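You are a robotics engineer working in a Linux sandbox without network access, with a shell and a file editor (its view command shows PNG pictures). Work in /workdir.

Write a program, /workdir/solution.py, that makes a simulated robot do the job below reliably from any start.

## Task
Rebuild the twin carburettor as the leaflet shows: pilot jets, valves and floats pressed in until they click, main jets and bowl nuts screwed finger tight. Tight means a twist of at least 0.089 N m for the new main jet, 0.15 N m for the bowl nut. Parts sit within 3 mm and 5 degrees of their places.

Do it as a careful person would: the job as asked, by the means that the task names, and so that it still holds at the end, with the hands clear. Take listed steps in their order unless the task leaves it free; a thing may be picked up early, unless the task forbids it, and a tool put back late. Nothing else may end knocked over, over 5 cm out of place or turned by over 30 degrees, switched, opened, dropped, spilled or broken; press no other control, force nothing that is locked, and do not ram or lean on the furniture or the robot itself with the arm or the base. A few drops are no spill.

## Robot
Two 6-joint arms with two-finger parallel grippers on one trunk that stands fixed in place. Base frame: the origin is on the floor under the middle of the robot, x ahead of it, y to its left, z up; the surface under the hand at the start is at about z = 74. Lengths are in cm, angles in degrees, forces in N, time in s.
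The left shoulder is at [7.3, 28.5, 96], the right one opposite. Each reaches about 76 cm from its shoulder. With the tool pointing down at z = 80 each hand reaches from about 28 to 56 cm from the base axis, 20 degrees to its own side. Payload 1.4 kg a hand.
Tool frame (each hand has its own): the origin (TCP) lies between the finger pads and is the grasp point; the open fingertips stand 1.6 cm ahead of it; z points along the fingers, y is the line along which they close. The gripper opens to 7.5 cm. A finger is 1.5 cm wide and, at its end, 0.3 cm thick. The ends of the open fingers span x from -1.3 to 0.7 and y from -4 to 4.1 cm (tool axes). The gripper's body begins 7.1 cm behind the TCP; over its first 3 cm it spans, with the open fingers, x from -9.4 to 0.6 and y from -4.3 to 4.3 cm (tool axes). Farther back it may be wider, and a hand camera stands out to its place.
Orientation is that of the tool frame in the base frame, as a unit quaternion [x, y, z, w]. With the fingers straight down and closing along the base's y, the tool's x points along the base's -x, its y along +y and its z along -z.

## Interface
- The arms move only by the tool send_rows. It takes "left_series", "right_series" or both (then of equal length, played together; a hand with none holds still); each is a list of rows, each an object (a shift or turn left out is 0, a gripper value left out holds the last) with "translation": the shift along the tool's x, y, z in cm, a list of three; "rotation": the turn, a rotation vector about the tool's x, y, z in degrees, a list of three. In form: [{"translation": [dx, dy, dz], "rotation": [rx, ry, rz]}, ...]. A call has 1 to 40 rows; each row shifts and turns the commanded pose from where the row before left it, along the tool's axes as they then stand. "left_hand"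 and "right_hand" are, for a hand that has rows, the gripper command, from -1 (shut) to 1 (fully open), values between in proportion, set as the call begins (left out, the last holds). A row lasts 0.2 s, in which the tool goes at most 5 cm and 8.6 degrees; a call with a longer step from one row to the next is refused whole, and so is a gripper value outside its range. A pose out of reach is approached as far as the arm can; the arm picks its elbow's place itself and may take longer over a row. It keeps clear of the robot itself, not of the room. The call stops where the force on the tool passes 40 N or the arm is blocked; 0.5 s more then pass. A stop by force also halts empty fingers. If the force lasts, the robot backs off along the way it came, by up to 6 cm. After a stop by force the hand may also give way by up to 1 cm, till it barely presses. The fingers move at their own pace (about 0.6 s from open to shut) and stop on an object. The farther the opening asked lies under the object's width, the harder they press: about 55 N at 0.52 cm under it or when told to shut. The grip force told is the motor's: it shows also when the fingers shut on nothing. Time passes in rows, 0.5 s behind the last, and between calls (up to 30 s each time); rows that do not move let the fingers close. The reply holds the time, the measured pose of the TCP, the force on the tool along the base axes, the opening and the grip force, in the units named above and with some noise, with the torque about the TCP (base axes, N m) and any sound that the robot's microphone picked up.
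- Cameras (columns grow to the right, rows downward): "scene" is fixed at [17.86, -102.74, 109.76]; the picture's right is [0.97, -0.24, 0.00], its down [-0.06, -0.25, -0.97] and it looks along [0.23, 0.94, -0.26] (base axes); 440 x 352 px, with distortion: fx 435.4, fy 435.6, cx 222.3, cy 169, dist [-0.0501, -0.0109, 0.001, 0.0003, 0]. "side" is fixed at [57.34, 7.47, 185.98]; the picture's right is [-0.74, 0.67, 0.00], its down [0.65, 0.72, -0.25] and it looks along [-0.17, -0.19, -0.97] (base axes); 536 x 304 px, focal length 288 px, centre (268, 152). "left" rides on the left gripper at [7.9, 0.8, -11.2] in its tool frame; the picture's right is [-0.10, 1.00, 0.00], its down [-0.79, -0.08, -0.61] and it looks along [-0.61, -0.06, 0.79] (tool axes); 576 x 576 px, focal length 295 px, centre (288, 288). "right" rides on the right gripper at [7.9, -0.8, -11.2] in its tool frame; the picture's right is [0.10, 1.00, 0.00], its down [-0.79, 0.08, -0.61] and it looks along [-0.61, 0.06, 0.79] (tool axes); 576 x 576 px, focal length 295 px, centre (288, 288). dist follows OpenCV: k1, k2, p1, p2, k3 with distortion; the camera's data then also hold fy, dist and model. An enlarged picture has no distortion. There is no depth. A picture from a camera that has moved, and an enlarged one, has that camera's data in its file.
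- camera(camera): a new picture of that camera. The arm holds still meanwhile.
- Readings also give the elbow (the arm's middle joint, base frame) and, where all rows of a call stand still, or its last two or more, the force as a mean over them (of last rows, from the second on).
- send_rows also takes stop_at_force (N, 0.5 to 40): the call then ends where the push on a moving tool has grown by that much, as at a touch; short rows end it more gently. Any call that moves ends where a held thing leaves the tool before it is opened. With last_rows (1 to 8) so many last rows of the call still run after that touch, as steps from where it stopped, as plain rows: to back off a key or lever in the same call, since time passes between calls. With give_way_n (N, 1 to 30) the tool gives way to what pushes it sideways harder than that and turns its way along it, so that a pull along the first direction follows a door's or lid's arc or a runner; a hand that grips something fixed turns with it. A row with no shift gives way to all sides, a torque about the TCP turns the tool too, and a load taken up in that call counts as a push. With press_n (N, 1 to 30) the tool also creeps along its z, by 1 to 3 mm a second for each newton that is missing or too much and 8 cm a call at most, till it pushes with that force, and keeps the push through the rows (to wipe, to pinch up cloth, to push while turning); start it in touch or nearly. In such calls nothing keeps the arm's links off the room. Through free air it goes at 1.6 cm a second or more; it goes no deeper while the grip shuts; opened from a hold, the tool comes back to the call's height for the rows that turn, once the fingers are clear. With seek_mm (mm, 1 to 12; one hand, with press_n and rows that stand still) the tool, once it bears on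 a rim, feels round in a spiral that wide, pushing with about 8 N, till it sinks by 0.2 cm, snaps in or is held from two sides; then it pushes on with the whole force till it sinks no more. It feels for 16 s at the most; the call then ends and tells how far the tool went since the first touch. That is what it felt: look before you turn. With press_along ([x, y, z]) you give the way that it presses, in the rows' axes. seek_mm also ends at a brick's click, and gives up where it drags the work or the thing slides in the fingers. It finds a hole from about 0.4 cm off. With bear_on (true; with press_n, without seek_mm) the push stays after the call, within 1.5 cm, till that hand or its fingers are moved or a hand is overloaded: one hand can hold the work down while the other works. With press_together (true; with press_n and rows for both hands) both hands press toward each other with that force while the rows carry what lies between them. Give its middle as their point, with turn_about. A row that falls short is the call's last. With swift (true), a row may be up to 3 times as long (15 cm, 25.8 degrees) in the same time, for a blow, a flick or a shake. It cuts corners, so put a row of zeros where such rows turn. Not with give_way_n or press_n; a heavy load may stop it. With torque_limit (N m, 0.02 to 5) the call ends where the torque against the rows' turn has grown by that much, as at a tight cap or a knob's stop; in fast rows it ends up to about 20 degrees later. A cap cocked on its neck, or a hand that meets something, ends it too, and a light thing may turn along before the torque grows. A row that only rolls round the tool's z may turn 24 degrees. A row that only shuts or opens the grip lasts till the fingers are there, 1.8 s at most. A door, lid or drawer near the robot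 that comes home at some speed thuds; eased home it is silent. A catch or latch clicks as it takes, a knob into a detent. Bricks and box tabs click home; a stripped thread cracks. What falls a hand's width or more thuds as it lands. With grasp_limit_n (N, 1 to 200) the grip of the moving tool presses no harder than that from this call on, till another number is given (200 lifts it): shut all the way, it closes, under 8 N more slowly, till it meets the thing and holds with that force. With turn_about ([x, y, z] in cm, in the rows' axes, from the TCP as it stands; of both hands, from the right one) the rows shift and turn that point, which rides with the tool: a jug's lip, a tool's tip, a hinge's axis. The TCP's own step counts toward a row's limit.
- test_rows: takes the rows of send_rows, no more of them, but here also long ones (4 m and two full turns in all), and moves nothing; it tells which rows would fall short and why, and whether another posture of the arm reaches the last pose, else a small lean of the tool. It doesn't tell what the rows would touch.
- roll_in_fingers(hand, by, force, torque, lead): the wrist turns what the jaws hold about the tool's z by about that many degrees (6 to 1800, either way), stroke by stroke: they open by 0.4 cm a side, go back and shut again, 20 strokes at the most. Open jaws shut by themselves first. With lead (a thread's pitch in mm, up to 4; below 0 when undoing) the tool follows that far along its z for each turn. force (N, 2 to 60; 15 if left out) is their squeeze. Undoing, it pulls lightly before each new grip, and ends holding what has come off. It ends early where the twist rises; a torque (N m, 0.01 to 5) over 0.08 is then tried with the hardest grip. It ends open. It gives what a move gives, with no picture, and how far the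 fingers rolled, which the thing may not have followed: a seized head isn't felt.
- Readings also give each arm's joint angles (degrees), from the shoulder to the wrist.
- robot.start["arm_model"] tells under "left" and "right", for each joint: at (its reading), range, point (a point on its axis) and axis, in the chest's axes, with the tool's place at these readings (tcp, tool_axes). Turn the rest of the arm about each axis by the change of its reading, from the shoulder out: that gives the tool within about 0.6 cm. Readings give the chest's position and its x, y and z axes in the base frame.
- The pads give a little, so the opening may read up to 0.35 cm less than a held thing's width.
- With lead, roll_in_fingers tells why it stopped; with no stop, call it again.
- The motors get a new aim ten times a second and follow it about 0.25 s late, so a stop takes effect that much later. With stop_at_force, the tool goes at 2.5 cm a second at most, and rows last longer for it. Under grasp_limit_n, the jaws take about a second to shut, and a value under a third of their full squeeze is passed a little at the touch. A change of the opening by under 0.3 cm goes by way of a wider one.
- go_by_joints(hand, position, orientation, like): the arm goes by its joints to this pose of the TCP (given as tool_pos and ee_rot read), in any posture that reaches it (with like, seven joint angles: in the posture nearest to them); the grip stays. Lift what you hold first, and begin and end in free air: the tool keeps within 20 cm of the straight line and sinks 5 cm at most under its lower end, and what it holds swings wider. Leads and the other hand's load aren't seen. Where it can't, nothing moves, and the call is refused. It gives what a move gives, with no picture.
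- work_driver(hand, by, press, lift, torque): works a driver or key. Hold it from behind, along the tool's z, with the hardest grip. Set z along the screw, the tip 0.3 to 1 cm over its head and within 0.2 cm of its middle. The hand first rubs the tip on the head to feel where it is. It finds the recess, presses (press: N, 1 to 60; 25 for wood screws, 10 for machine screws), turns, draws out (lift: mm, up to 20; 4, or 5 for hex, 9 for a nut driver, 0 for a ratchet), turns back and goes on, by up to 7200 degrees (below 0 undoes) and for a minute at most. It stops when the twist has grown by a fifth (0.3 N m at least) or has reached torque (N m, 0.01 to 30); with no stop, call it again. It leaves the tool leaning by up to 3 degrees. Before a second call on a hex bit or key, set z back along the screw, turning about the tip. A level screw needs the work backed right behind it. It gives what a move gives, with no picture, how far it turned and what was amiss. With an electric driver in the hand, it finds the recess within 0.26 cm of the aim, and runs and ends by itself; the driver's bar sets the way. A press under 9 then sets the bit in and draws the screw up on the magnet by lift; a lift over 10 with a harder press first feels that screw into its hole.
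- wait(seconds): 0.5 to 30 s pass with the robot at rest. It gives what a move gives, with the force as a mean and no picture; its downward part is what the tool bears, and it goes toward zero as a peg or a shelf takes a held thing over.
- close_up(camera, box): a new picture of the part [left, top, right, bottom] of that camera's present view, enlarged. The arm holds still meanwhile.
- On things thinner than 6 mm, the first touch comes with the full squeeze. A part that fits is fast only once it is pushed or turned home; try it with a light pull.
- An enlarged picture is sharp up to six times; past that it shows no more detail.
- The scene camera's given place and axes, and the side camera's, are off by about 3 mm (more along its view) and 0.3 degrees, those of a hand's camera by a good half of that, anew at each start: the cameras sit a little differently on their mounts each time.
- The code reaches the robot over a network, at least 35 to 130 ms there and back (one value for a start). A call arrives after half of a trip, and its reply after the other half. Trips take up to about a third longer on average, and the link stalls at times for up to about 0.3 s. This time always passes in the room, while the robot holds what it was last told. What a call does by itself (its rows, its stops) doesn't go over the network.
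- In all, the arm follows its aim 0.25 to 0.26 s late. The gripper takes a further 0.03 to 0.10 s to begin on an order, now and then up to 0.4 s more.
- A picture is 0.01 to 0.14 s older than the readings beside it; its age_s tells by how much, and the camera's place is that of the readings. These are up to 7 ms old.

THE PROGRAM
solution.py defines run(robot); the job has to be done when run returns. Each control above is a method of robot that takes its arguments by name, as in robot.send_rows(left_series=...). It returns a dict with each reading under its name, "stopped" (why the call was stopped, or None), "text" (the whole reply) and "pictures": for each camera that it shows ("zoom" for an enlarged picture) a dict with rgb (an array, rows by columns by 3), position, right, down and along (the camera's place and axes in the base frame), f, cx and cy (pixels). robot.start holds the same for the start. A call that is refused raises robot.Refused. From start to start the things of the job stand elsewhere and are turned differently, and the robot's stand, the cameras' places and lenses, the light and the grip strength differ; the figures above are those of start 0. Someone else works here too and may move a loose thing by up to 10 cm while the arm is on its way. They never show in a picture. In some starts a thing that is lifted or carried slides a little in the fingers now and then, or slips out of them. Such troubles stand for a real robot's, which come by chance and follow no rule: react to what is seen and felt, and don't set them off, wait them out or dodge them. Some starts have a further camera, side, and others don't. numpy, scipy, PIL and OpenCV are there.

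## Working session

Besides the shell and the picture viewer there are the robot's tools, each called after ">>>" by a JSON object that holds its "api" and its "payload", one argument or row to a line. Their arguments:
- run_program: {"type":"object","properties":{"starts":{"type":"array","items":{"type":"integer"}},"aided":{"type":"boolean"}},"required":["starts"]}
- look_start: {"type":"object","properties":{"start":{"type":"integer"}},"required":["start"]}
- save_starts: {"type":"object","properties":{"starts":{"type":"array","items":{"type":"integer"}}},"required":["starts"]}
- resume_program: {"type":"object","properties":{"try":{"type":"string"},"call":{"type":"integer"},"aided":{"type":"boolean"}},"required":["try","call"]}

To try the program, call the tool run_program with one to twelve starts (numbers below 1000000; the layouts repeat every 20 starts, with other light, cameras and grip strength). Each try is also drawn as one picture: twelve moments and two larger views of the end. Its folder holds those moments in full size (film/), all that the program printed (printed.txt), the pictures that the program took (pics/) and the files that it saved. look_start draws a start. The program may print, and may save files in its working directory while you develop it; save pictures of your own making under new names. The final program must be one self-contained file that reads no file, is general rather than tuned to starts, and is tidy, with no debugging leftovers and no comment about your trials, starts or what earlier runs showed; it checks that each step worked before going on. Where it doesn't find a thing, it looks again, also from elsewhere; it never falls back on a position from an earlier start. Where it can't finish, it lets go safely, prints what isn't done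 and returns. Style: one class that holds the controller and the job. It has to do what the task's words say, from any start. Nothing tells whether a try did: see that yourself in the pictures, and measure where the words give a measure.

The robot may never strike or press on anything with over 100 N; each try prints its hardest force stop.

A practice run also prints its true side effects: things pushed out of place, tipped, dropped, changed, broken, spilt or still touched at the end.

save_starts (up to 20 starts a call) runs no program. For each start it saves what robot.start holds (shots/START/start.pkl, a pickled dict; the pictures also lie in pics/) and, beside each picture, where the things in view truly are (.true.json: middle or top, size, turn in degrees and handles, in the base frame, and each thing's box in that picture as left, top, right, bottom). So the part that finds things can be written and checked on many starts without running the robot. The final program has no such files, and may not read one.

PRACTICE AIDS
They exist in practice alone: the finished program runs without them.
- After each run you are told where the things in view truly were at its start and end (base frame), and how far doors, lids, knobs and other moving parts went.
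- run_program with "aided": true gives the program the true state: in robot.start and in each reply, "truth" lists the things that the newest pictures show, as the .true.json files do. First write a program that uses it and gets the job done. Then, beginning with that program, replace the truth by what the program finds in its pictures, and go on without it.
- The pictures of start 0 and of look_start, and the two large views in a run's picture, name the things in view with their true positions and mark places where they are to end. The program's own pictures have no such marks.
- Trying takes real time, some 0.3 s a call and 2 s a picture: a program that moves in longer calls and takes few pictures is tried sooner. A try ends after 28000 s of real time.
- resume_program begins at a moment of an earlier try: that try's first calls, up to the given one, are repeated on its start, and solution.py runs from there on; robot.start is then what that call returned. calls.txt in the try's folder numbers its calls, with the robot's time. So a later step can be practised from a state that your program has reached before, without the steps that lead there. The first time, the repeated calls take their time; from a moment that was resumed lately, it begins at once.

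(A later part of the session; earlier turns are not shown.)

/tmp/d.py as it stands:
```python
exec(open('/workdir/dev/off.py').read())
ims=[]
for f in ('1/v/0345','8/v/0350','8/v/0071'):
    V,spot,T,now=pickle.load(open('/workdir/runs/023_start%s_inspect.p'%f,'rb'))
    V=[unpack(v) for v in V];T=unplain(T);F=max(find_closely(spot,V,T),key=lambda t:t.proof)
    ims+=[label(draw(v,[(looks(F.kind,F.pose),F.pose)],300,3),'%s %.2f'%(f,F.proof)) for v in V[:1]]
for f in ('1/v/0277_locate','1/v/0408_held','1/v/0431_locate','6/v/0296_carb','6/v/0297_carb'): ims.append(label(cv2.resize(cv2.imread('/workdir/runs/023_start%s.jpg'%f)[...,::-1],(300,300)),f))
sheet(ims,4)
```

```bash
cd /workdir; cat src/e_calibration.py; cat src/i_handling.py
```

```text
from d_things import *


# ---------------------------------------------------------------- calibration

TRIM_SPREAD = np.array([1.5, 0.6, 1, 3, 3, 4, 0.3, 0.3, 0.3, 0.3, 1, 0.01, 0.15, 0.15, 0.15])


def true_camera(view, trim, mount):
    """trim: the errors of the six joints, of the arm's stand (six) and of the camera's aim (three)."""
    return true_tool(view.hand, trim, view.joints, view.swing) @ nudged(mount, np.r_[0, 0, 0, trim[12:]])


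def covered(view, shape, pose, margin=0.0):
    """A mask of the pixels that the shape's solids cover, grown by about margin (cm)."""
    mask = np.zeros(view.rgb.shape[:2], np.uint8)
    for corners in shape.hulls:
        depth = apply(inverse(view.pose) @ pose, corners)[:, 2]
        if depth.min() > 1:
            hull = cv2.convexHull(np.round(project(view, apply(pose, corners))).astype(np.int32))
            cv2.fillConvexPoly(mask, hull, 1)
            cv2.polylines(mask, [hull], True, 1, 1 + int(2 * margin * view.f / depth.mean()))
    return mask > 0


def bench_features(view):
    """Spots of the bench's pattern: their rays in the camera's axes, their rough places and their descriptions."""
    cell, count = 0.14, 600
    corner = view.pose[:2, 3] - cell * count / 2
    free = from_above(view, np.uint8(~covered(view, *view.screens[0][:2], 0.5)), BENCH, corner, (count, count), cell)
    free[:, :max(0, int((18 - corner[0]) / cell))] = 0
    left, top, width, height = cv2.boundingRect(free)
    if min(width, height) < 40:
        return None
    corner, free = corner + cell * np.array([left, top]), free[top:top + height, left:left + width]
    grey = cv2.GaussianBlur(cv2.cvtColor(view.rgb, cv2.COLOR_RGB2GRAY), (0, 0), 1.0)
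    grey = from_above(view, grey, BENCH, corner, (width, height), cell)
    finder = cv2.SIFT_create(500, contrastThreshold=0.008)
    spots, marks = finder.detectAndCompute(grey, cv2.erode(free, np.ones((9, 9))))
    if len(spots) < 10:
        return None
    places = np.array([[*(corner + cell * (np.array(spot.pt) - 0.25)), BENCH] for spot in spots])
    return Record(rays=unit(apply(inverse(view.pose), places)), places=places, marks=unit(marks).astype(np.float32))


def bench_matches(views):
    """Rows of two views' numbers and their two rays to the same spot of the bench."""
    features, rows = [(i, found) for i, found in enumerate(map(bench_features, views)) if found], []
    for (i, a), (j, b) in itertools.combinations(features, 2):
        likeness = a.marks @ b.marks.T
        partner, (second, first) = likeness.argmax(1), np.partition(likeness, -2, axis=1)[:, -2:].T
        good = np.nonzero((1 - first < 0.6 * (1 - second)) & (length(a.places - b.places[partner]) < 12))[0]
        if len(good) >= 8:
            agree = cv2.estimateAffine2D(a.places[good, :2], b.places[partner[good], :2], ransacReprojThreshold=0.4)[1]
            good = good[agree.ravel() > 0]
        if len(good) >= 8:
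            rows += [[i, j, *a.rays[k], *b.rays[partner[k]]] for k in good[::1 + len(good) // 40]]
    return np.array(rows).reshape(-1, 8)


def bench_gaps(cameras, matches):
    """How far apart (cm at 30 cm range) each match's two rays meet the bench."""
    places, ranges = [], 0
    for number, rays in ((matches[:, 0], matches[:, 2:5]), (matches[:, 1], matches[:, 5:8])):
        poses = cameras[number.astype(int)]
        rays = (poses[:, :3, :3] @ rays[..., None])[..., 0]
        reach = (BENCH - poses[:, 2, 3:]) / rays[:, 2:]
        places.append(poses[:, :2, 3] + rays[:, :2] * reach)
        ranges += reach
    return (places[0] - places[1]) * 60 / ranges


def solve_trims(views, matches, mounts):
    """The arms' errors that make the views agree about the bench."""
    def gaps(values):
        trims = dict(zip(HANDS, values.reshape(2, -1)))
        return bench_gaps(np.array([true_camera(view, trims[view.hand], mounts[view.hand]) for view in views]), matches)

    stiffness = 1 / np.tile(TRIM_SPREAD, 2) ** 2
    values = np.zeros(len(stiffness))
    for _ in range(3):
        now, step = gaps(values), np.zeros(len(values))
        rates = np.array([(gaps(values + 0.01 * axis) - now).ravel() / 0.01 for axis in np.eye(len(values))])
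        for _ in range(6):
            left = length(now + (step @ rates).reshape(-1, 2))
            typical = np.median(left)
            weighted = rates * np.repeat(1 / (typical ** 2 + left ** 2 / 2), 2) * min(1.0, 300 / len(left))
            step = -np.linalg.solve(weighted @ rates.T + np.diag(stiffness),
                                    weighted @ now.ravel() + stiffness * values)
        values = values + step
    return dict(zip(HANDS, values.reshape(2, -1)))
    # ------------------------------------------------------------ keeping track of things

    def others(self, *apart):
        return [thing for thing in self.things if not any(thing is one for one in apart)]

    def loose(self, kind):
        return [thing for thing in self.things if thing.kind is kind and thing.chamber is None]

    def fitted(self, kind, chamber):
        return next((thing for thing in self.things if thing.kind is kind and thing.chamber == chamber), None)

    def lose(self, part, how):
        self.things = self.others(part)
        raise RuntimeError(f"the {part.kind.name} {how}")

    def seat_of(self, kind, chamber):
        return self.carb.pose @ CHAMBERS[chamber] @ kind.seat

    def own_seat(self, part):
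        """The seat of a part that is in its chamber, turned about its axis as the part is."""
        return twisted_like(part.kind, self.seat_of(part.kind, part.chamber), part.pose)

    def large_seated(self, *apart):
        """The large parts on the carburettor, and the shape of its chambers with them."""
        large = [thing for thing in self.others(*apart) if thing.chamber is not None and not thing.kind.lying]
        return large, assembly(tuple((thing.kind.name, thing.chamber) for thing in large))

    def move_carb(self, pose):
        change = pose @ inverse(self.carb.pose)
        self.carb.pose = pose
        for thing in self.things:
            if thing.chamber is not None:
                thing.pose = change @ thing.pose

    def search(self, wanted, attempt):
        """Looks over the bench for the things of the job, and closely at doubtful spots for those still missing."""
        self.use(None)
        views = self.survey(min(attempt, 1))
        if self.carb is None:
            self.calibrate(views)
        self.show("survey", views)
        for view in views:
            prepare(view)
        self.things = [thing for thing in self.things
                       if thing.kind.seat is None and thing.kind is not TRAY or thing.pose[2, 3] > BENCH + RIM - 2]
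        if self.carb:
            as_built = Record(**{**vars(CARB), "shape": self.large_seated()[1]})
            found = [one for one in find_large(as_built, views, self.things[:1])
                     if one.proof > 0.42 and one.pose[:3, 0] @ self.carb.pose[:3, 0] > 0]
            self.move_carb(max(found, key=lambda one: one.proof, default=self.carb).pose)
        spots = find_things(views, self.things)
        del views
        self.trace("FOUND", [kind.name for kind in missing(self.things)], np.round(spots[:8], 1).tolist())
        self.carb = next((thing for thing in self.things if thing.kind is CARB), None)
        if self.carb is None:
            raise RuntimeError("the carburettor is not to be seen")
        self.outdated = False
        ranks = [rank + 5 * sum(length(spot - old) < 1.5 for old in self.inspected) for rank, spot in enumerate(spots)]
        spots = [spots[i] for i in np.argsort(ranks)[:8 + 4 * attempt]]
        nooks = [apply(self.carb.pose @ at, (x, y, -0.3))
                 for at in CHAMBERS for x in (-1.7, 1.7) for y in (-2.2, 0, 2.2)]
        for count, spot in enumerate(spots[:8] + nooks * (attempt % 2) + spots[8:]):
            lacking = any(kind.lying and (count < 8 or kind is wanted) for kind in missing(self.things))
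            if lacking and vacant(self.things, spot, 0.15):
                self.inspect(spot)
        self.save("search")

    def go_and_see(self, point, turned):
        """Brings a hand's camera near the point; gives that arm, or None where there is no such place."""
        vantage = best_vantage(self.arms.values(), self.things, point, turned)
        if vantage:
            self.travel(self.use(vantage.hand), vantage.tool, 7.5)
        return vantage and self.arms[vantage.hand]

    def inspect(self, spot):
        """Looks at the spot from two sides, and takes note of a small part that stands or lies there."""
        views = [self.look(arm, spot, 9) for turned in (-45, 45) if (arm := self.go_and_see(spot, turned))]
        found = find_resting(spot, views, self.things) + find_propped(spot, views, self.things)
        found = cross_check(found, views, self.things)
        self.show("inspect", views, spot, found)
        admit(found, [], self.things, 0.56)
        self.inspected += [spot] if vacant(self.things, spot, 0.15) else []

    def locate(self, arm, part, radius):
        """Looks for a resting part within radius of where it is thought to be.

        Tells whether it is there, or None where that place is out of sight.
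        """
        kind, middle = part.kind, middle_of(part)
        view, screens = self.look(arm, middle, kind.size + 2 * radius), screens_near(self.others(part), middle)
        if not in_sight(kind, part.pose, view, screens):
            self.trace("out of sight")
            return None
        found = find_again(part, view, radius, screens)
        self.show("locate", view, looks(kind, part.pose), part.pose, found)
        if not proved(kind, found, view):
            return False
        part.pose, part.proof = squared(kind, found.pose), found.share
        return True

    def locate_boards(self, arm, point):
        """Measures the pose of a board that is close to the point."""
        for board in self.loose(TRAY):
            if clearance(TRAY.shape, board.pose, [point], 4) < 4 and (view := self.look(arm, point, 18)):
                found = fit(TRAY.shape, board.pose, [view], [0.3, 0.3, 0.1, 0.1, 0.1, 1], np.geomspace(0.6, 0.1, 6),
                            screens_near(self.others(board), point))
                self.show("board", view, TRAY.shape, board.pose, found)
                if found.share > 0.3:
                    board.pose = found.pose

    def locate_carb(self, arm, chamber, width, *unproved):
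        """Measures the carburettor's pose from the edges of its chambers and of the large parts on them."""
        middle, (large, shape) = (self.carb.pose @ CHAMBERS[chamber])[:3, 3], self.large_seated(*unproved)
        screens = screens_near(self.others(self.carb, arm.held, *large), middle)
        if arm.held:
            screens.append((arm.held.kind.shape, arm.tool @ arm.held.grip, 0.05))
        level = shift(*middle[:2], BENCH + RIM) @ turn("z", heading(self.carb.pose[:3, 0]))
        for reach, yaws, size in ((0.8, (0,), width), (3, range(-6, 7, 2), max(width, 24))):
            view = self.look(arm, middle, size)
            found = match(shape, [level @ turn("z", yaw) @ inverse(CHAMBERS[chamber]) for yaw in yaws], view, reach,
                          [0.3, 0.3, 0.2, 0.4, 0.4, 1], screens)
            self.show("carb", view, shape, self.carb.pose, found)
            if found.share > 0.4:
                self.move_carb(found.pose)
                return
        self.outdated = True
        raise RuntimeError("the carburettor is not where it was")

    def locate_held(self, arm):
        """Measures how the part lies in the fingers, unless other things hide it."""
        part, kind = arm.held, arm.held.kind
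        middle = apply(arm.tool @ part.grip, kind.middle)
        screens = screens_near(self.others(part), middle)
        for radius, least in ((0.64, 0.5), (2.0, 0.4)) if arm.opening > part.width / 2 else ():
            view = self.look(arm, middle, kind.size + 2 * radius + 0.3)
            if not in_sight(kind, view.tool @ part.grip, view, screens):
                return
            found = find_held(part, view, radius, screens)
            self.show("held", view, kind.shape, view.tool @ part.grip, found)
            if found.share > least and proved(kind, found, view):
                part.grip = twisted_like(kind, inverse(view.tool) @ found.pose, part.grip)
                return
        raise RuntimeError(f"the {kind.name} is not seen in the hand")

    # ------------------------------------------------------------ handling

    def travel(self, arm, goal, opening=None):
        poses = route(arm, eased(arm, goal), self.others(arm.held), max(arm.opening, opening or 0))
        self.send(arm, poses, opening, rest=2)

    def use(self, hand):
        """Parks the other arm and gives this one."""
        for arm in self.arms.values():
            parked = self.outlook(arm, *PARKED)
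            if arm.hand != hand and length(arm.tool[:3, 3] - parked[:3, 3]) > 6:
                self.travel(arm, parked)
        return self.arms.get(hand)

    def arm_at_work(self):
        return min(self.arms.values(), key=lambda arm: length((arm.tool - self.carb.pose)[:3, 3]))

    def settle(self, arm, goal, tolerance, depth=0.2, enough=0.0):
        """Small moves until the pads or the held part's pins are within tolerance (cm) sideways and depth in height.

        Each move lands a little at random, so the demand is eased from one to the next. Where something holds the
        hand up, it eases off, and goes on only if it is within enough (cm).
        """
        marks, wound = marks_of(arm), np.zeros(6)
        for attempt in itertools.count():
            errors, ease = apply(goal, marks) - apply(arm.tool, marks), 0.015 * max(0, attempt - 1)
            if length(errors[:, :2]).max() < tolerance + ease and abs(errors[:, 2]).max() < depth + ease:
                self.trace("settled", attempt, errors[0])
                return
            if attempt > 12 or length((forward(arm.hand, arm.joints + wound) - arm.read)[:3, 3]) > 2:
                arm.command = arm.joints + wound
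                self.trace("held up", attempt, errors[0], self.reading[arm.hand + "_contact_force"], np.degrees(wound))
                self.send(arm, [arm.tool])
                if length(errors).max() < enough:
                    return
                raise RuntimeError("something holds the hand up")
            aim = eased(arm, nudged(arm.tool, offset(arm.tool, goal) * (0.85 if attempt else 1)))
            self.send(arm, [aim], pace=0.6)
            wound += read_joints(arm.hand, arm.trim, aim, arm.swing) - arm.joints

    def pick(self, arm, part, carry):
        """Takes the part up as planned; tells False where it has to be planned anew."""
        take, station, planned = carry.take, carry.start, part.pose
        hold = inverse(planned) @ take.tool
        clear = min(top_of(part) - apply(take.tool, TIP)[:, 2].min() + 0.4, station.lift)
        self.travel(arm, raised(take.tool, station.lift), free_opening(station, take))
< truncated lines 282-295 >
....lying:
            raise RuntimeError(f"the {part.kind.name} is not seen between the fingers")
        self.settle(arm, part.pose @ hold, 0.06, 0.08, enough=0.33)
        if part.kind.lying:
            self.send(arm, [], take.width + 0.1 if arm.opening > take.width + 0.45 else None, rest=1)
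            self.settle(arm, part.pose @ hold, 0.18, 0.15, enough=0.36)
        if part.kind is GASKET and (short := apply(hold, TIP)[:, 2].min()) > -0.05:
            self.send(arm, [raised(part.pose @ hold, -0.1 - short)], pace=0.2, rest=2, load=1.5)
            self.trace("tips down", short, self.reading[arm.hand + "_contact_force"])
        self.grasp(arm, part, take.grip.width, part.kind.squeeze)
        hangs = part.kind is GASKET and abs(part.pose[2, 2]) < 0.5 and top_of(part) > BENCH + RIM
        free = unhooked(part, self.carb) @ arm.tool if hangs else arm.tool
        self.send(arm, [free, raised(free, station.lift)][0 if hangs else 1:], pace=0.8)
        return True

    def grasp(self, arm, part, width, force):
        """Shuts the fingers, which centre and straighten the part and turn a hexagon's flats to themselves."""
        grip = inverse(arm.tool) @ part.pose
        if part.kind.lying and abs(grip[1, 2]) < 0.7:
            grip = aimed(grip, unit(grip[:3, 2] * [1, 0, 1]))
            grip = grip @ turn("z", heading(grip[1]) - 90)
        aside = apply(grip, part.kind.middle)[1]
        grip[1, 3] -= aside if abs(aside) < width else 0
        part.grip, part.width = grip, width
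        self.send(arm, [], 0, rest=1, grasp_limit_n=force)
        self.trace("shut", arm.opening, self.reading[arm.hand + "_gripper_force"], apply(inverse(part.grip), PAD))
        if not 0.8 * width - 0.1 < arm.opening < min(1.2 * width, width + 0.4):
            self.send(arm, [], max(width, arm.opening) + 0.5, rest=1)
            raise RuntimeError(f"the fingers missed the {part.kind.name}")
        arm.held = part

    def let_go(self, arm, spare, lift):
        """Opens the fingers and draws them up. Where they jam, it tries other openings and then lifts the part out."""
        part, tool = arm.held, arm.tool
        part.pose, part.propped = squared(part.kind, tool @ part.grip), False
        for pull, less in ((0.5, 0), (1, 0.06), (1.5, -0.06)):
            self.send(arm, [], part.width + spare - less, rest=1, grasp_limit_n=30)
            self.send(arm, [raised(tool, lift)], pace=0.6, rest=1, load=-pull)
            self.trace("rose", arm.tool[:3, 3] - tool[:3, 3], arm.opening)
            if arm.tool[2, 3] > tool[2, 3] + 0.6 * lift:
                arm.held = None
                return
        self.send(arm, [tool], 0, pace=0.6, grasp_limit_n=part.kind.squeeze)
        if not part.kind.twist:
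            part.chamber = None
            for pull in range(2, 15, 2):
                if arm.tool[2, 3] < tool[2, 3] + 0.7:
                    self.send(arm, [raised(tool, 1)], pace=0.3, rest=1, load=-pull)
        raise RuntimeError(f"the fingers jam beside the {part.kind.name}")

    def bring(self, arm, station_at, pose):
        """Carries the held part until it hangs over the pose, however it lies or slides in the fingers."""
        part = arm.held
        for looked in range(5):
            station = station_at([arm], self.others(part), part.kind, pose, part)
            way = best_way(station, (arm.hand, 0))
            if way.cost == math.inf and looked:
                raise RuntimeError(f"the {part.kind.name} lies awkwardly in the fingers")
            if way.cost < math.inf:
                self.trace("bring", way.cost, way.room, np.degrees(backward(arm.hand, way.tool)).round())
                start, goal = arm.tool, raised(way.tool, station.lift)
                if not alike(start, goal, 0.6, 4):
                    self.travel(arm, goal)
                if looked and alike(start, goal, 1.2, 12):
                    return
            self.locate_held(arm)
        raise RuntimeError(f"the {part.kind.name} keeps sliding in the fingers")

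    def over(self, arm, pose, height):
        """The tool pose that holds the part that high over the pose, or over the nearest one that looks the same."""
        grip = arm.held.grip
        return raised(twisted_like(arm.held.kind, pose, arm.tool @ grip) @ inverse(grip), height)

    def height_over(self, arm, pose):
        pins = arm.held.kind.pins
        return float((apply(arm.tool @ arm.held.grip, pins) - apply(pose, pins))[:, 2].mean())

    def lower(self, arm, pose, height, most):
        """Lowers the held part step by step, bearing down with at most that many N; tells whether it got that low."""
        force = 0
        while (left := self.height_over(arm, pose)) > height and force <= most and not self.clicked:
            self.send(arm, [self.over(arm, pose, max(left - 0.45, height - 0.2))], pace=0.2, rest=1, load=force)
            self.trace("lower", force, self.rel(arm, pose))
            if self.height_over(arm, pose) > left - 0.15:
                force += 1.7
        return left <= height or self.clicked

    def put_down(self, arm, pose, by_feel=False):
        part, self.clicks[self.step] = arm.held, False
        if not by_feel:
            self.settle(arm, self.over(arm, pose, 0.6), 0.15)
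        self.lower(arm, pose, -3 if by_feel else -1.2, 2)
        self.send(arm, [arm.tool], pace=0.6)
        self.let_go(arm, 0.8, 3)
        if self.locate(arm, part, 1.2) is False:
            self.lose(part, "did not stay where it was put")

    def slide_away(self, board, part):
        """Slides the board by its rack a little away from a part that no grip gets at; tells whether it could."""
        move = best_slide(self.things, board, part)
        station = rest_station(self.arms.values(), self.others(board), TRAY, board.pose)
        way = cheapest_way(station)
        if way.cost == math.inf:
            return False
        arm = self.use(way.arm.hand)
        self.travel(arm, raised(way.tool, station.lift), free_opening(station, way))
        self.settle(arm, way.tool, 0.4, 0.5)
        self.send(arm, [], 0, rest=1, grasp_limit_n=25)
        self.board_slid = True
        self.attempt(lambda: self.send(arm, [shift(*move) @ arm.tool], pace=0.25))
        self.send(arm, [], way.width + 0.8, rest=1)
        self.send(arm, [raised(arm.tool, station.lift)], pace=0.8)
        board.pose = shift(*move) @ board.pose
        self.search(part.kind, 0)
        return True

    # ------------------------------------------------------------ fitting

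    def insert(self, arm, chamber):
        """Sets the held part into its seat or onto its thread, trying a little aside where it stands on a rim."""
        kind, self.clicks[self.step] = arm.held.kind, False
        self.locate_carb(arm, chamber, kind.outlook + 3)
        seat = self.seat_of(kind, chamber)
        self.settle(arm, self.over(arm, seat, self.height_over(arm, seat) - 0.3), 0.15, 0.5)
        asides = np.vstack([circle(0, 0, 2), circle(0.12, 0, 4)[[2, 0, 1, 3]], circle(0.22, 0, 6)])
        for aside in apply(turn("z", heading(arm.tool[:3, 1]) - 90), asides):
            self.settle(arm, self.over(arm, shift(*aside) @ self.seat_of(kind, chamber), kind.entry + 0.5), 0.12)
            self.locate_carb(arm, chamber, kind.outlook)
            seat = shift(*aside) @ self.seat_of(kind, chamber)
            self.settle(arm, self.over(arm, seat, kind.entry + 0.25), 0.05)
            self.trace("hover", self.rel(arm, seat))
            if self.lower(arm, seat, kind.entry - kind.sink, 3.5) and self.push_home(arm, seat):
                return
            self.send(arm, [raised(arm.tool, kind.entry + 0.9 - self.height_over(arm, seat))], pace=0.5, rest=1)
            self.locate_held(arm)
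        raise RuntimeError(f"the {kind.name} does not go in")

    def push_home(self, arm, seat):
        """Takes a part that has entered down to its stop, and tells whether it got there.

        One that has to click is pushed harder until it does, and again if it pops out as the hand eases off.
        """
        kind = arm.held.kind
        if kind is GASKET:
            self.lower(arm, seat, 0.4, 1)
        for kept in (0, 2.5, 4):
            for force in range(4, kind.push + 1, 3) if kind.push else () if kind is GASKET else (0, 3):
                self.send(arm, [self.over(arm, seat, kind.thread)], pace=0.3, rest=3, load=force)
                self.trace("press", force, self.rel(arm, seat))
                if self.clicked:
                    break
            clicked, down = self.clicked, self.height_over(arm, seat) + GIVE * kind.push < 0.3
            self.send(arm, [arm.tool], pace=0.5, load=kept)
            if self.clicked or not clicked:
                break
        return self.clicked or down or not kind.push

    def look_in_seat(self, arm, part):
        """Tells whether the part is seen in or near its seat, looking from elsewhere too until that is settled.

        One that merely stands too high stays assigned to its chamber; one that is farther off counts as loose again.
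        """
        kind, chamber, error, evidence, part.done = part.kind, part.chamber, None, 0, False
        top = apply(self.own_seat(part), (0, 0, kind.height + 0.05 if kind.lying else 4.5))
        for turned in (None, -45, 45, -75, 75):
            arm = arm if turned is None else self.go_and_see(top, turned)
            if arm:
                self.locate_carb(arm, chamber, kind.outlook + 3, part)
                part.pose = seat = self.own_seat(part)
                if self.locate(arm, part, 0.8) and part.pose[2, 3] > seat[2, 3] - 0.35:
                    error = offset(seat @ shift(*kind.middle), part.pose @ shift(*kind.middle))
                    self.trace("SEATED?", error)
                    in_place = length(error[:3]) < 0.3 and length(error[3:5]) < 5
                    evidence += (part.proof - 0.3) * (1 if in_place else -0.3)
                    if in_place and evidence > 0.22:
                        part.pose, part.done = seat, self.clicked or not kind.push
                        return True
        if error is None:
            self.things = self.others(part)
            return False
        part.pose = nudged(self.own_seat(part) @ shift(*kind.middle), error) @ shift(*-kind.middle)
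        part.chamber = chamber if length(error[:2]) < 0.3 and length(error[3:5]) < 8 else None
        self.clicks[kind.name, chamber] = False
        return True

    def check_seated(self, arm, part):
        if not self.look_in_seat(arm, part):
            raise RuntimeError(f"the {part.kind.name} is not seen in its place")
        if not part.done:
            raise RuntimeError(f"the {part.kind.name} is not home")

    def press_again(self, part):
        """Grips a part that stands too high in its seat and pushes it home once more; gives the arm that holds it."""
        kind = part.kind
        station = seat_station(self.arms.values(), self.others(part), kind, self.own_seat(part))
        way = cheapest_way(station)
        if way.cost == math.inf:
            raise RuntimeError(f"no hand has room to press the {kind.name}")
        arm, hold, proud = self.use(way.arm.hand), inverse(station.pose) @ way.tool, (part.pose - station.pose)[2, 3]
        self.travel(arm, raised(way.tool, station.lift), way.width + max(0.35, kind.release))
        for height, tolerance in ((0.9, 0.12), (0, 0.07)):
            self.locate_carb(arm, part.chamber, kind.outlook + 3, part)
            self.settle(arm, raised(self.own_seat(part) @ hold, proud + height), tolerance, tolerance + 0.03)
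        if not self.attempt(self.grasp, arm, part, way.width, kind.squeeze):
            self.lose(part, "is not felt in its seat")
        self.push_home(arm, self.own_seat(part))
        return arm

    def take_head(self, part):
        """Grips a part that stands on its thread, where the hand has the longest stroke before it."""
        kind, seat = part.kind, self.own_seat(part)
        part.pose = raised(seat, np.clip(part.pose[2, 3] - seat[2, 3], 0, kind.thread))
        plan = best_strokes(self.arms.values(), self.others(part), kind, part.pose)
        if plan.hand is None:
            raise RuntimeError(f"no hand has room to turn the {kind.name}")
        arm = self.use(plan.hand)
        self.travel(arm, raised(plan.tool, 1.6), kind.holds[0].width + 1.2)
        for height, tolerance in ((0.3, 0.15), (0, 0.07)):
            if not self.locate(arm, part, 0.6):
                raise RuntimeError(f"the {kind.name} is not seen on its thread")
            yaw = heading(arm.tool[:3, 1]) - 90 - heading(part.pose[:3, 0])
            hold = hold_pose(kind, kind.holds[0], yaw - wrap(yaw, 60), plan.pitch)
            self.settle(arm, raised(part.pose @ hold, height), tolerance, tolerance + 0.03)
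        self.grasp(arm, part, kind.holds[0].width, 50)
        return arm

    def stroke(self, arm):
        """Turns the held part clockwise as far as the arm can; tells by how much, and if it bore its full twist.

        Friction sets the stop by torque off early, so the last degrees are made in steps, each read at rest.
        """
        twist, axis = arm.held.kind.twist, aimed(arm.tool @ arm.held.grip, UP)
        start, torques = self.over(arm, axis, 0), [0, 0, 0]
        span = spin_range(arm, start, axis, -1, surroundings(self.others(arm.held), axis[:3, 3], 25), arm.opening)
        self.send(arm, [start], load=2)
        turned, poses = span, [spun(start, axis, -degrees) for degrees in range(5, span + 1, 5)]
        if not self.send(arm, poses, load=2, torque_limit=twist):
            turned = wrap(heading(start[:3, 1]) - heading(arm.tool[:3, 1]) - 90) + 90
            while turned < span and np.mean(torques[-3:]) < twist:
                turned += 3
                self.send(arm, [spun(start, axis, -turned)], rest=2, load=2)
                torques.append(min(self.reading[arm.hand + "_ft_torque"][2], 1.25 * twist))
                self.trace("tighten", turned, self.reading[arm.hand + "_ft_torque"][2], arm.opening)
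        self.trace("stroke", span, wrap(heading(start[:3, 1]) - heading(arm.tool[:3, 1]) - 90) + 90, self.rel(arm, self.seat_of(arm.held.kind, arm.held.chamber)))
        self.send(arm, [arm.tool])
        return turned, np.mean(torques[-3:]) >= twist

    def screw(self, arm):
        """Screws the held part, which stands on its thread, tight; gives the arm that made the last stroke.

        The threads take over two turns, so a part that is tight sooner has to prove so again in a fresh grip.
        """
        part, total, tight = arm.held, 0, False
        for _ in range(30):
            was_tight, (turned, tight) = tight, self.stroke(arm)
            total += turned
            self.let_go(arm, 1.2, 1.6)
            if tight and (was_tight or total > 900):
                return arm
            arm = self.take_head(part)
        raise RuntimeError(f"the {part.kind.name} does not get tight")
```

```bash
cd /workdir; sed -n 185,212p src/i_handling.py; cat src/j_job.py
```

```text
    def pick(self, arm, part, carry):
        """Takes the part up as planned; tells False where it has to be planned anew."""
        take, station, planned = carry.take, carry.start, part.pose
        hold = inverse(planned) @ take.tool
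        clear = min(top_of(part) - apply(take.tool, TIP)[:, 2].min() + 0.4, station.lift)
        self.travel(arm, raised(take.tool, station.lift), free_opening(station, take))
        there = self.locate(arm, part, 1.5)
        if there is None:
            raise RuntimeError(f"the {part.kind.name} is out of the hand's sight")
        if not there:
            self.lose(part, "is not where it was")
        if take.room < 0.5 and part.pose[2, 3] < BENCH + 2:
            self.locate_boards(arm, middle_of(part))
            station.scene = surroundings(self.others(part), middle_of(part), 28)
        cramped = room_at(station, take, part.pose @ hold) < min(0, take.room - 0.15)
        if cramped or not alike(planned, part.pose, 0.7, 10):
            return False
        for height in (clear, 0.25):
            self.settle(arm, raised(part.pose @ hold, height), 0.1, 0.25, enough=0.3)
        if self.locate(arm, part, 0.6) is False and not part.kind.lying:
            raise RuntimeError(f"the {part.kind.name} is not seen between the fingers")
        self.settle(arm, part.pose @ hold, 0.06, 0.08, enough=0.33)
        if part.kind.lying:
            self.send(arm, [], take.width + 0.1 if arm.opening > take.width + 0.45 else None, rest=1)
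            self.settle(arm, part.pose @ hold, 0.18, 0.15, enough=0.36)
        if part.kind is GASKET and (short := apply(hold, TIP)[:, 2].min()) > -0.05:
            self.send(arm, [raised(part.pose @ hold, -0.1 - short)], pace=0.2, rest=2, load=1.5)
            self.trace("tips down", short, self.reading[arm.hand + "_contact_force"])
    # ------------------------------------------------------------ the job

    def next_carry(self, kind, chamber, begun):
        """The part to move next for this step, its carry, and whether that ends at the seat.

        Of two parts, each goes where it is the easier to bring, but one that is on its way or has fallen on the
        carburettor goes first. Where no grip gets at either, room is made, or else a grip with less room has to do.
        """
        def chain(part, to, relays, least=-0.15):
            return best_chain(arms, self.others(part), part, self.seat_of(kind, to), relays, least)

        def trouble(part, to):
            return min(40, chain(part, to, 0).cost) + length((part.pose - self.seat_of(kind, to))[:3, 3]) / 20

        arms, parts = self.arms.values(), self.loose(kind)
        if len(parts) > 1:
            parts.sort(key=lambda part: trouble(part, chamber) - trouble(part, 1 - chamber))
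            parts.sort(key=lambda part: (part is not begun, top_of(part) < BENCH + RIM - 2))
        for part in parts:
            if carries := chain(part, chamber, 3).carries:
                self.show("plan", part, carries)
                return part, carries[0], len(carries) == 1
        carries = chain(part, chamber, 3, -0.45).carries
        self.show("plan", part, carries)
        if not (carries and kind is GASKET):
            obstacle = find_obstacle(arms, self.others(part), part, self.seat_of(kind, chamber))
            self.trace("OBSTACLE", obstacle and obstacle.kind.name)
            if obstacle and obstacle.kind is TRAY:
                if not self.board_slid and self.slide_away(obstacle, part):
                    raise RuntimeError(f"a board was in the way of the {kind.name}")
            elif carry := obstacle and best_removal(arms, self.others(obstacle), obstacle, middle_of(part)):
                return obstacle, carry, False
        if not carries:
            self.lose(part, "cannot be brought to its seat")
        return part, carries[0], len(carries) == 1

    def fetch(self, kind, chamber):
        """Brings a part of that kind over its seat; gives the arm that holds it."""
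        begun = None
        for _ in range(8):
            part, carry, last = self.next_carry(kind, chamber, begun)
            arm = self.use(carry.hand)
            if not self.pick(arm, part, carry):
                continue
            self.bring(arm, seat_station if last else rest_station, carry.end.pose)
            if last:
                return arm
            self.put_down(arm, carry.end.pose)
            begun = part
        raise RuntimeError(f"the {kind.name} does not get to its seat")

    def install(self, kind, chamber):
        part = self.fitted(kind, chamber)
        if part is None:
            arm = self.fetch(kind, chamber)
            part = arm.held
            self.insert(arm, chamber)
            part.chamber = chamber
        elif kind.twist:
            arm = self.take_head(part)
        else:
            arm = None if self.clicked else self.press_again(part)
        if kind.twist:
            arm = self.screw(arm)
        elif arm:
            self.let_go(arm, kind.release, 3)
        self.check_seated(arm, part)
        if kind is VALVE:
            self.check_seated(self.arm_at_work(), self.fitted(TUBE, chamber))

    def free_hand(self, arm):
        """After a failure: draws the hand up, and sets what it still holds down on a free spot."""
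        part = arm.held
        arm.mishaps.append(arm.tool)
        self.send(arm, [arm.tool], rest=8)
        if part and arm.opening < max(part.width / 2, part.width - 0.8):
            arm.held, self.things = None, self.others(part) if part.chamber is None else self.things
            self.send(arm, [], arm.opening + 0.7, rest=2)
        elif part and (part.chamber is not None or arm.opening > part.width):
            self.let_go(arm, part.kind.release, 2)
        self.send(arm, [forward(arm.hand, within_reach(arm.hand, raised(arm.tool, 3)))], pace=0.8)
        if arm.held:
            self.attempt(self.locate_held, arm)
            station, way = best_refuge(arm, self.others(part))
            self.travel(arm, raised(way.tool, station.lift))
            self.put_down(arm, station.pose, by_feel=True)

    def free_hands(self):
        """Tells whether both hands could be emptied and drawn clear."""
        return all([any(self.attempt(self.free_hand, arm) for _ in range(3))
                    for arm in self.arms.values() if arm.held or arm.tool[2, 3] < BENCH + RIM + 8])

    def attempt(self, step, *arguments):
        """Tells whether the step worked out."""
        try:
            step(*arguments)
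        except (RuntimeError, ValueError, IndexError, cv2.error, self.robot.Refused) as failure:
            print("Setback:", failure)
            self.trace("SETBACK", failure)
            return False
        return True

    def do_step(self, kind, chamber, attempt):
        """Installs a part. One that has been lost is looked for in its seat and then all over the bench."""
        def known():
            return sum(thing.kind is kind for thing in self.things)

        self.trace("=====", kind.name, chamber, attempt)
        self.step = kind.name, chamber
        if attempt and known() < 2 and not self.outdated and not self.fitted(kind, chamber):
            part = Record(kind=kind, pose=self.seat_of(kind, chamber), chamber=chamber, propped=False)
            self.things.append(part)
            self.look_in_seat(None, part)
            part.done &= not kind.twist
            if part.done:
                return
        if self.outdated or attempt % 3 == 2 or known() < (2 if attempt else chamber + 1):
            self.search(kind, attempt)
        if not self.loose(kind) and not self.fitted(kind, chamber):
            self.vain_searches += 1
            raise RuntimeError(f"no {kind.name} is to be seen")
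        self.vain_searches = 0
        self.install(kind, chamber)
        self.save(kind, chamber)

    def steps_left(self):
        steps = itertools.product(LEAFLET_ORDER, (0, 1))
        return [step for step in steps if not getattr(self.fitted(*step), "done", False)]

    def rebuild(self):
        attempts = collections.Counter()
        while left := self.steps_left():
            kind, chamber = left[0]
            attempt = attempts[kind.name, chamber]
            attempts[kind.name, chamber] += 1
            hopeless = attempt == 10 or self.vain_searches == 5
            if hopeless or not (self.attempt(self.do_step, kind, chamber, attempt) or self.free_hands()):
                break
        if not any(arm.held for arm in self.arms.values()):
            self.attempt(self.use, None)
        print("Not done: " + ", ".join(f"{HANDS[chamber]} {kind.name}" for kind, chamber in left) if left
              else "The carburettor is rebuilt.")


def run(robot):
    Rebuilder(robot).rebuild()
```

```bash
cd /workdir; sed -n 50,170p runs/043_start218/calls.txt | cut -c1-260; ls runs/043_start218/pics | head -150 | tail -90 | grep png | tr '\n' ' '
```

```text
50 84.9 s close_up
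51 90.5 s send_rows
52 90.5 s close_up
53 90.6 s close_up
54 98.0 s send_rows
55 130.8 s send_rows
56 130.8 s close_up
57 134.2 s send_rows
58 134.3 s close_up
59 150.7 s send_rows
60 150.7 s close_up
61 154.2 s send_rows
62 154.2 s close_up
63 173.4 s send_rows
64 173.5 s close_up
65 178.5 s send_rows
66 178.6 s close_up
67 204.8 s send_rows
68 204.8 s close_up
69 213.1 s send_rows
70 213.2 s close_up
71 214.5 s send_rows
72 215.5 s send_rows
73 215.5 s close_up
74 216.5 s send_rows
75 217.2 s send_rows
76 218.0 s send_rows
77 218.9 s send_rows
78 219.9 s send_rows
79 221.3 s send_rows
80 224.2 s send_rows
81 224.3 s close_up
82 227.2 s send_rows
83 227.3 s close_up
84 228.1 s send_rows
85 228.9 s send_rows
86 229.0 s close_up
87 230.0 s send_rows
88 230.8 s send_rows
89 231.6 s send_rows
90 233.1 s send_rows
91 234.3 s send_rows
92 236.9 s send_rows
93 238.8 s send_rows
94 240.2 s send_rows
95 241.2 s send_rows
96 243.1 s send_rows
97 243.2 s close_up
98 243.3 s close_up
99 248.0 s send_rows
100 248.1 s close_up
101 250.8 s send_rows
102 250.8 s close_up
103 252.1 s send_rows
104 252.8 s send_rows
105 253.8 s send_rows
106 253.8 s close_up
107 254.7 s send_rows
108 255.8 s send_rows
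109 257.0 s send_rows
110 257.9 s send_rows
111 260.3 s send_rows
112 261.9 s send_rows
113 265.0 s send_rows
114 265.1 s close_up
115 267.9 s send_rows
116 269.5 s send_rows
117 275.4 s send_rows
118 275.4 s close_up
119 275.5 s close_up
120 279.6 s send_rows
121 279.7 s close_up
122 279.8 s close_up
123 284.5 s send_rows
124 284.5 s close_up
125 284.7 s close_up
126 290.1 s send_rows
127 290.2 s close_up
128 290.3 s close_up
129 298.3 s send_rows
130 299.1 s send_rows
131 299.9 s send_rows
132 302.6 s send_rows
133 302.7 s close_up
134 302.8 s close_up
135 304.8 s send_rows
136 304.8 s close_up
137 304.9 s close_up
138 308.5 s send_rows
139 308.5 s close_up
140 308.6 s close_up
141 317.2 s send_rows
142 318.0 s send_rows
143 318.0 s close_up
144 318.1 s close_up
145 322.5 s send_rows
146 322.5 s close_up
147 322.6 s close_up
148 327.2 s send_rows
149 327.2 s close_up
150 327.3 s close_up
151 331.9 s send_rows
152 331.9 s close_up
153 332.0 s close_up
154 337.1 s send_rows
155 337.1 s close_up
156 337.2 s close_up
157 344.2 s send_rows
158 346.5 s send_rows
159 346.6 s close_up
160 346.7 s close_up
161 349.0 s send_rows
162 349.1 s close_up
163 349.1 s close_up
164 352.9 s send_rows
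165 352.9 s close_up
166 353.0 s close_up
167 361.6 s send_rows
168 362.4 s send_rows
169 362.4 s close_up
170 362.5 s close_up
056_zoom.png 057_zoom.png 059_zoom.png 060_zoom.png 063_zoom.png 064_zoom.png 069_zoom.png 071_zoom.png 074_zoom.png 076_zoom.png 079_zoom.png 081_zoom.png 084_zoom.png 086_zoom.png 089_zoom.png 098_zoom.png 1006_zoom.png 100_zoom.png 1012_zoom.png 1025_zoom.png 1026_zoom.png 1028_zoom.png 1029_zoom.png 1031_zoom.png 1032_zoom.png 1034_zoom.png 1035_zoom.png 1037_zoom.png 1038_zoom.png 1040_zoom.png 1041_zoom.png 1043_zoom.png 1044_zoom.png 1046_zoom.png 1047_zoom.png 104_zoom.png 1050_zoom.png 1051_zoom.png 1053_zoom.png 1054_zoom.png 1056_zoom.png 1057_zoom.png 1060_zoom.png 1061_zoom.png 1063_zoom.png 
```

View /workdir/runs/043_start218/film.png

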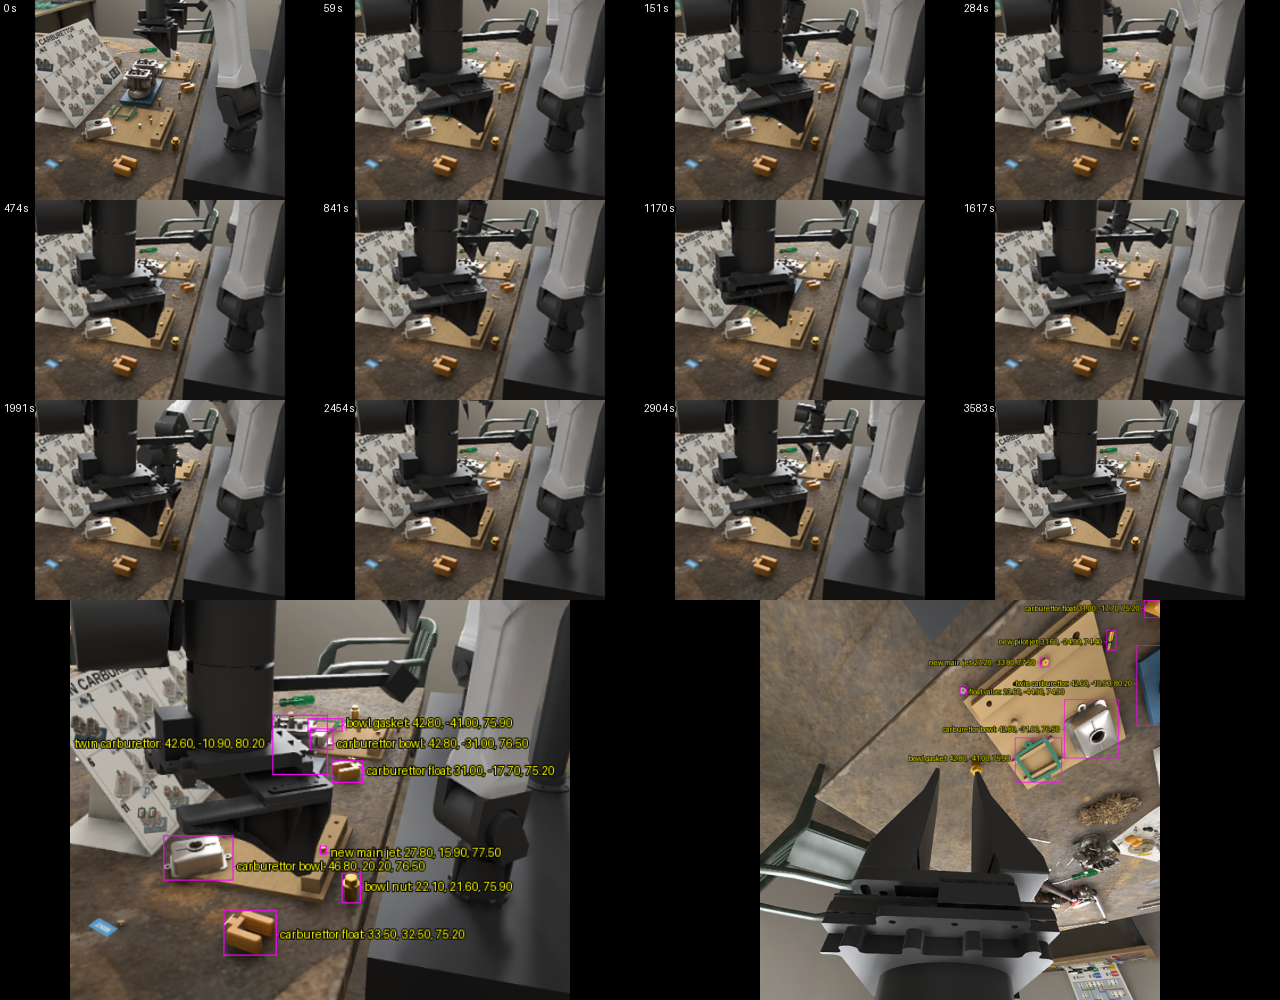

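```bash
cd /workdir; cat dev/mont.py; cat dev/off.py; ls runs/043_start218/pics | grep png | sort -n | head -70 | tr '\n' ' '; cat runs/043_start218/pics/$(ls runs/043_start218/pics | grep json | sort -n | sed -n 50p); rm -f pics/m.jpg; python dev/mont.py pics/m.jpg 5 380 0 $(ls runs/043_start218/pics | grep zoom.png | sort -n | sed -n 39,53p | sed 's#^#runs/043_start218/pics/#')
```

```text
import sys
from PIL import Image, ImageDraw
def mont(out,files,cols,size,rot=0):
    ims=[Image.open(f).convert('RGB').rotate(rot) for f in files]
    w=size;h=int(size*ims[0].height/ims[0].width)
    rows=(len(ims)+cols-1)//cols
    M=Image.new('RGB',(cols*w,rows*h))
    for i,im in enumerate(ims):
        im=im.resize((w,h),Image.LANCZOS); ImageDraw.Draw(im).text((3,3),files[i].split('/')[-1][:-4],fill=(255,255,0))
        M.paste(im,(i%cols*w,i//cols*h))
    M.save(out,quality=90)
if __name__=='__main__':
    mont(sys.argv[1],sys.argv[5:],int(sys.argv[2]),int(sys.argv[3]),int(sys.argv[4]))
import os,sys,glob
for k in('OMP','OPENBLAS'): os.environ[k+'_NUM_THREADS']='1'
import re
_s=''
for _f in sorted(glob.glob('/workdir/src/*.py')): _s+=re.sub(r'^from [a-z]_\w+ import \*\n','',open(_f).read(),flags=re.M)+'\n'
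_s+=open('/workdir/dev/debug.py').read();open('/tmp/all_%d.py'%os.getpid(),'w').write(_s);exec(compile(_s,'/tmp/all_%d.py'%os.getpid(),'exec'))
def unpack(d):
    v=Record(**d);v.rgb=np.ascontiguousarray(cv2.imdecode(v.jpg,1)[...,::-1]);v.cache={};v.screens=[(hand_shape(round(v.opening,1)),v.tool,.05)];return v
def survey(s):
    d=pickle.load(open(sorted(glob.glob(f'/workdir/runs/*_start{s}/survey.p'))[-1],'rb'));d['views']=[unpack(v) for v in d['views']];return Record(**d)
def draw(v,items,size=576,crop=False):
    P=[outline(s,p,v,[*v.screens,*[(a,b,-.03) for a,b in items if b is not p]],most=700).pixels for s,p in items];A=np.vstack(P+[np.zeros((0,2))])
    lo,w=np.zeros(2),v.rgb.shape[1]
    if crop and len(A)>3: w=max(np.ptp(A,axis=0))*1.25*crop;lo=(A.min(0)+A.max(0))/2-w/2
    k=size/w;im=cv2.warpAffine(v.rgb,np.array([[k,0,-k*lo[0]],[0,k,-k*lo[1]]]),(size,size),flags=cv2.INTER_CUBIC)
    for pts,c in zip(P,[(255,0,0),(0,255,0),(0,128,255),(255,0,255),(0,255,255)]*9):
        for p in (pts-lo)*k: cv2.circle(im,(int(round(p[0]*8)),int(round(p[1]*8))),5,c,-1,cv2.LINE_AA,3)
    return np.ascontiguousarray(im[::-1,::-1])
def label(im,t): cv2.putText(im,str(t),(3,14),0,.45,(0,0,0),3);cv2.putText(im,str(t),(3,14),0,.45,(255,255,0),1);return im
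def sheet(ims,cols,out='/workdir/pics/m.jpg'):
    ims=list(ims);ims+=[ims[0]*0]*(-len(ims)%cols)
    cv2.imwrite(out,np.vstack([np.hstack(ims[i:i+cols]) for i in range(0,len(ims),cols)])[...,::-1],[cv2.IMWRITE_JPEG_QUALITY,90])
000_left.png 000_right.png 000_scene.png 000_side.png 008_zoom.png 009_zoom.png 011_zoom.png 012_zoom.png 015_zoom.png 016_zoom.png 019_zoom.png 020_zoom.png 022_zoom.png 023_zoom.png 026_zoom.png 027_zoom.png 029_zoom.png 030_zoom.png 033_zoom.png 034_zoom.png 038_zoom.png 039_zoom.png 041_zoom.png 042_zoom.png 045_zoom.png 046_zoom.png 049_zoom.png 050_zoom.png 052_zoom.png 053_zoom.png 056_zoom.png 057_zoom.png 059_zoom.png 060_zoom.png 063_zoom.png 064_zoom.png 069_zoom.png 071_zoom.png 074_zoom.png 076_zoom.png 079_zoom.png 081_zoom.png 084_zoom.png 086_zoom.png 089_zoom.png 098_zoom.png 100_zoom.png 104_zoom.png 116_zoom.png 117_zoom.png 119_zoom.png 121_zoom.png 126_zoom.png 134_zoom.png 139_zoom.png 140_zoom.png 142_zoom.png 143_zoom.png 146_zoom.png 147_zoom.png 149_zoom.png 150_zoom.png 156_zoom.png 157_zoom.png 159_zoom.png 160_zoom.png 162_zoom.png 163_zoom.png 167_zoom.png 168_zoom.png {"position": [37.86, -15.01, 101.05], "right": [-0.9397, 0.3348, -0.0703], "down": [0.1597, 0.6112, 0.7752], "along": [0.3026, 0.7171, -0.6278], "f": 1767.8, "cx": 252.0, "cy": 774.0, "age_s": 0.038}
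```

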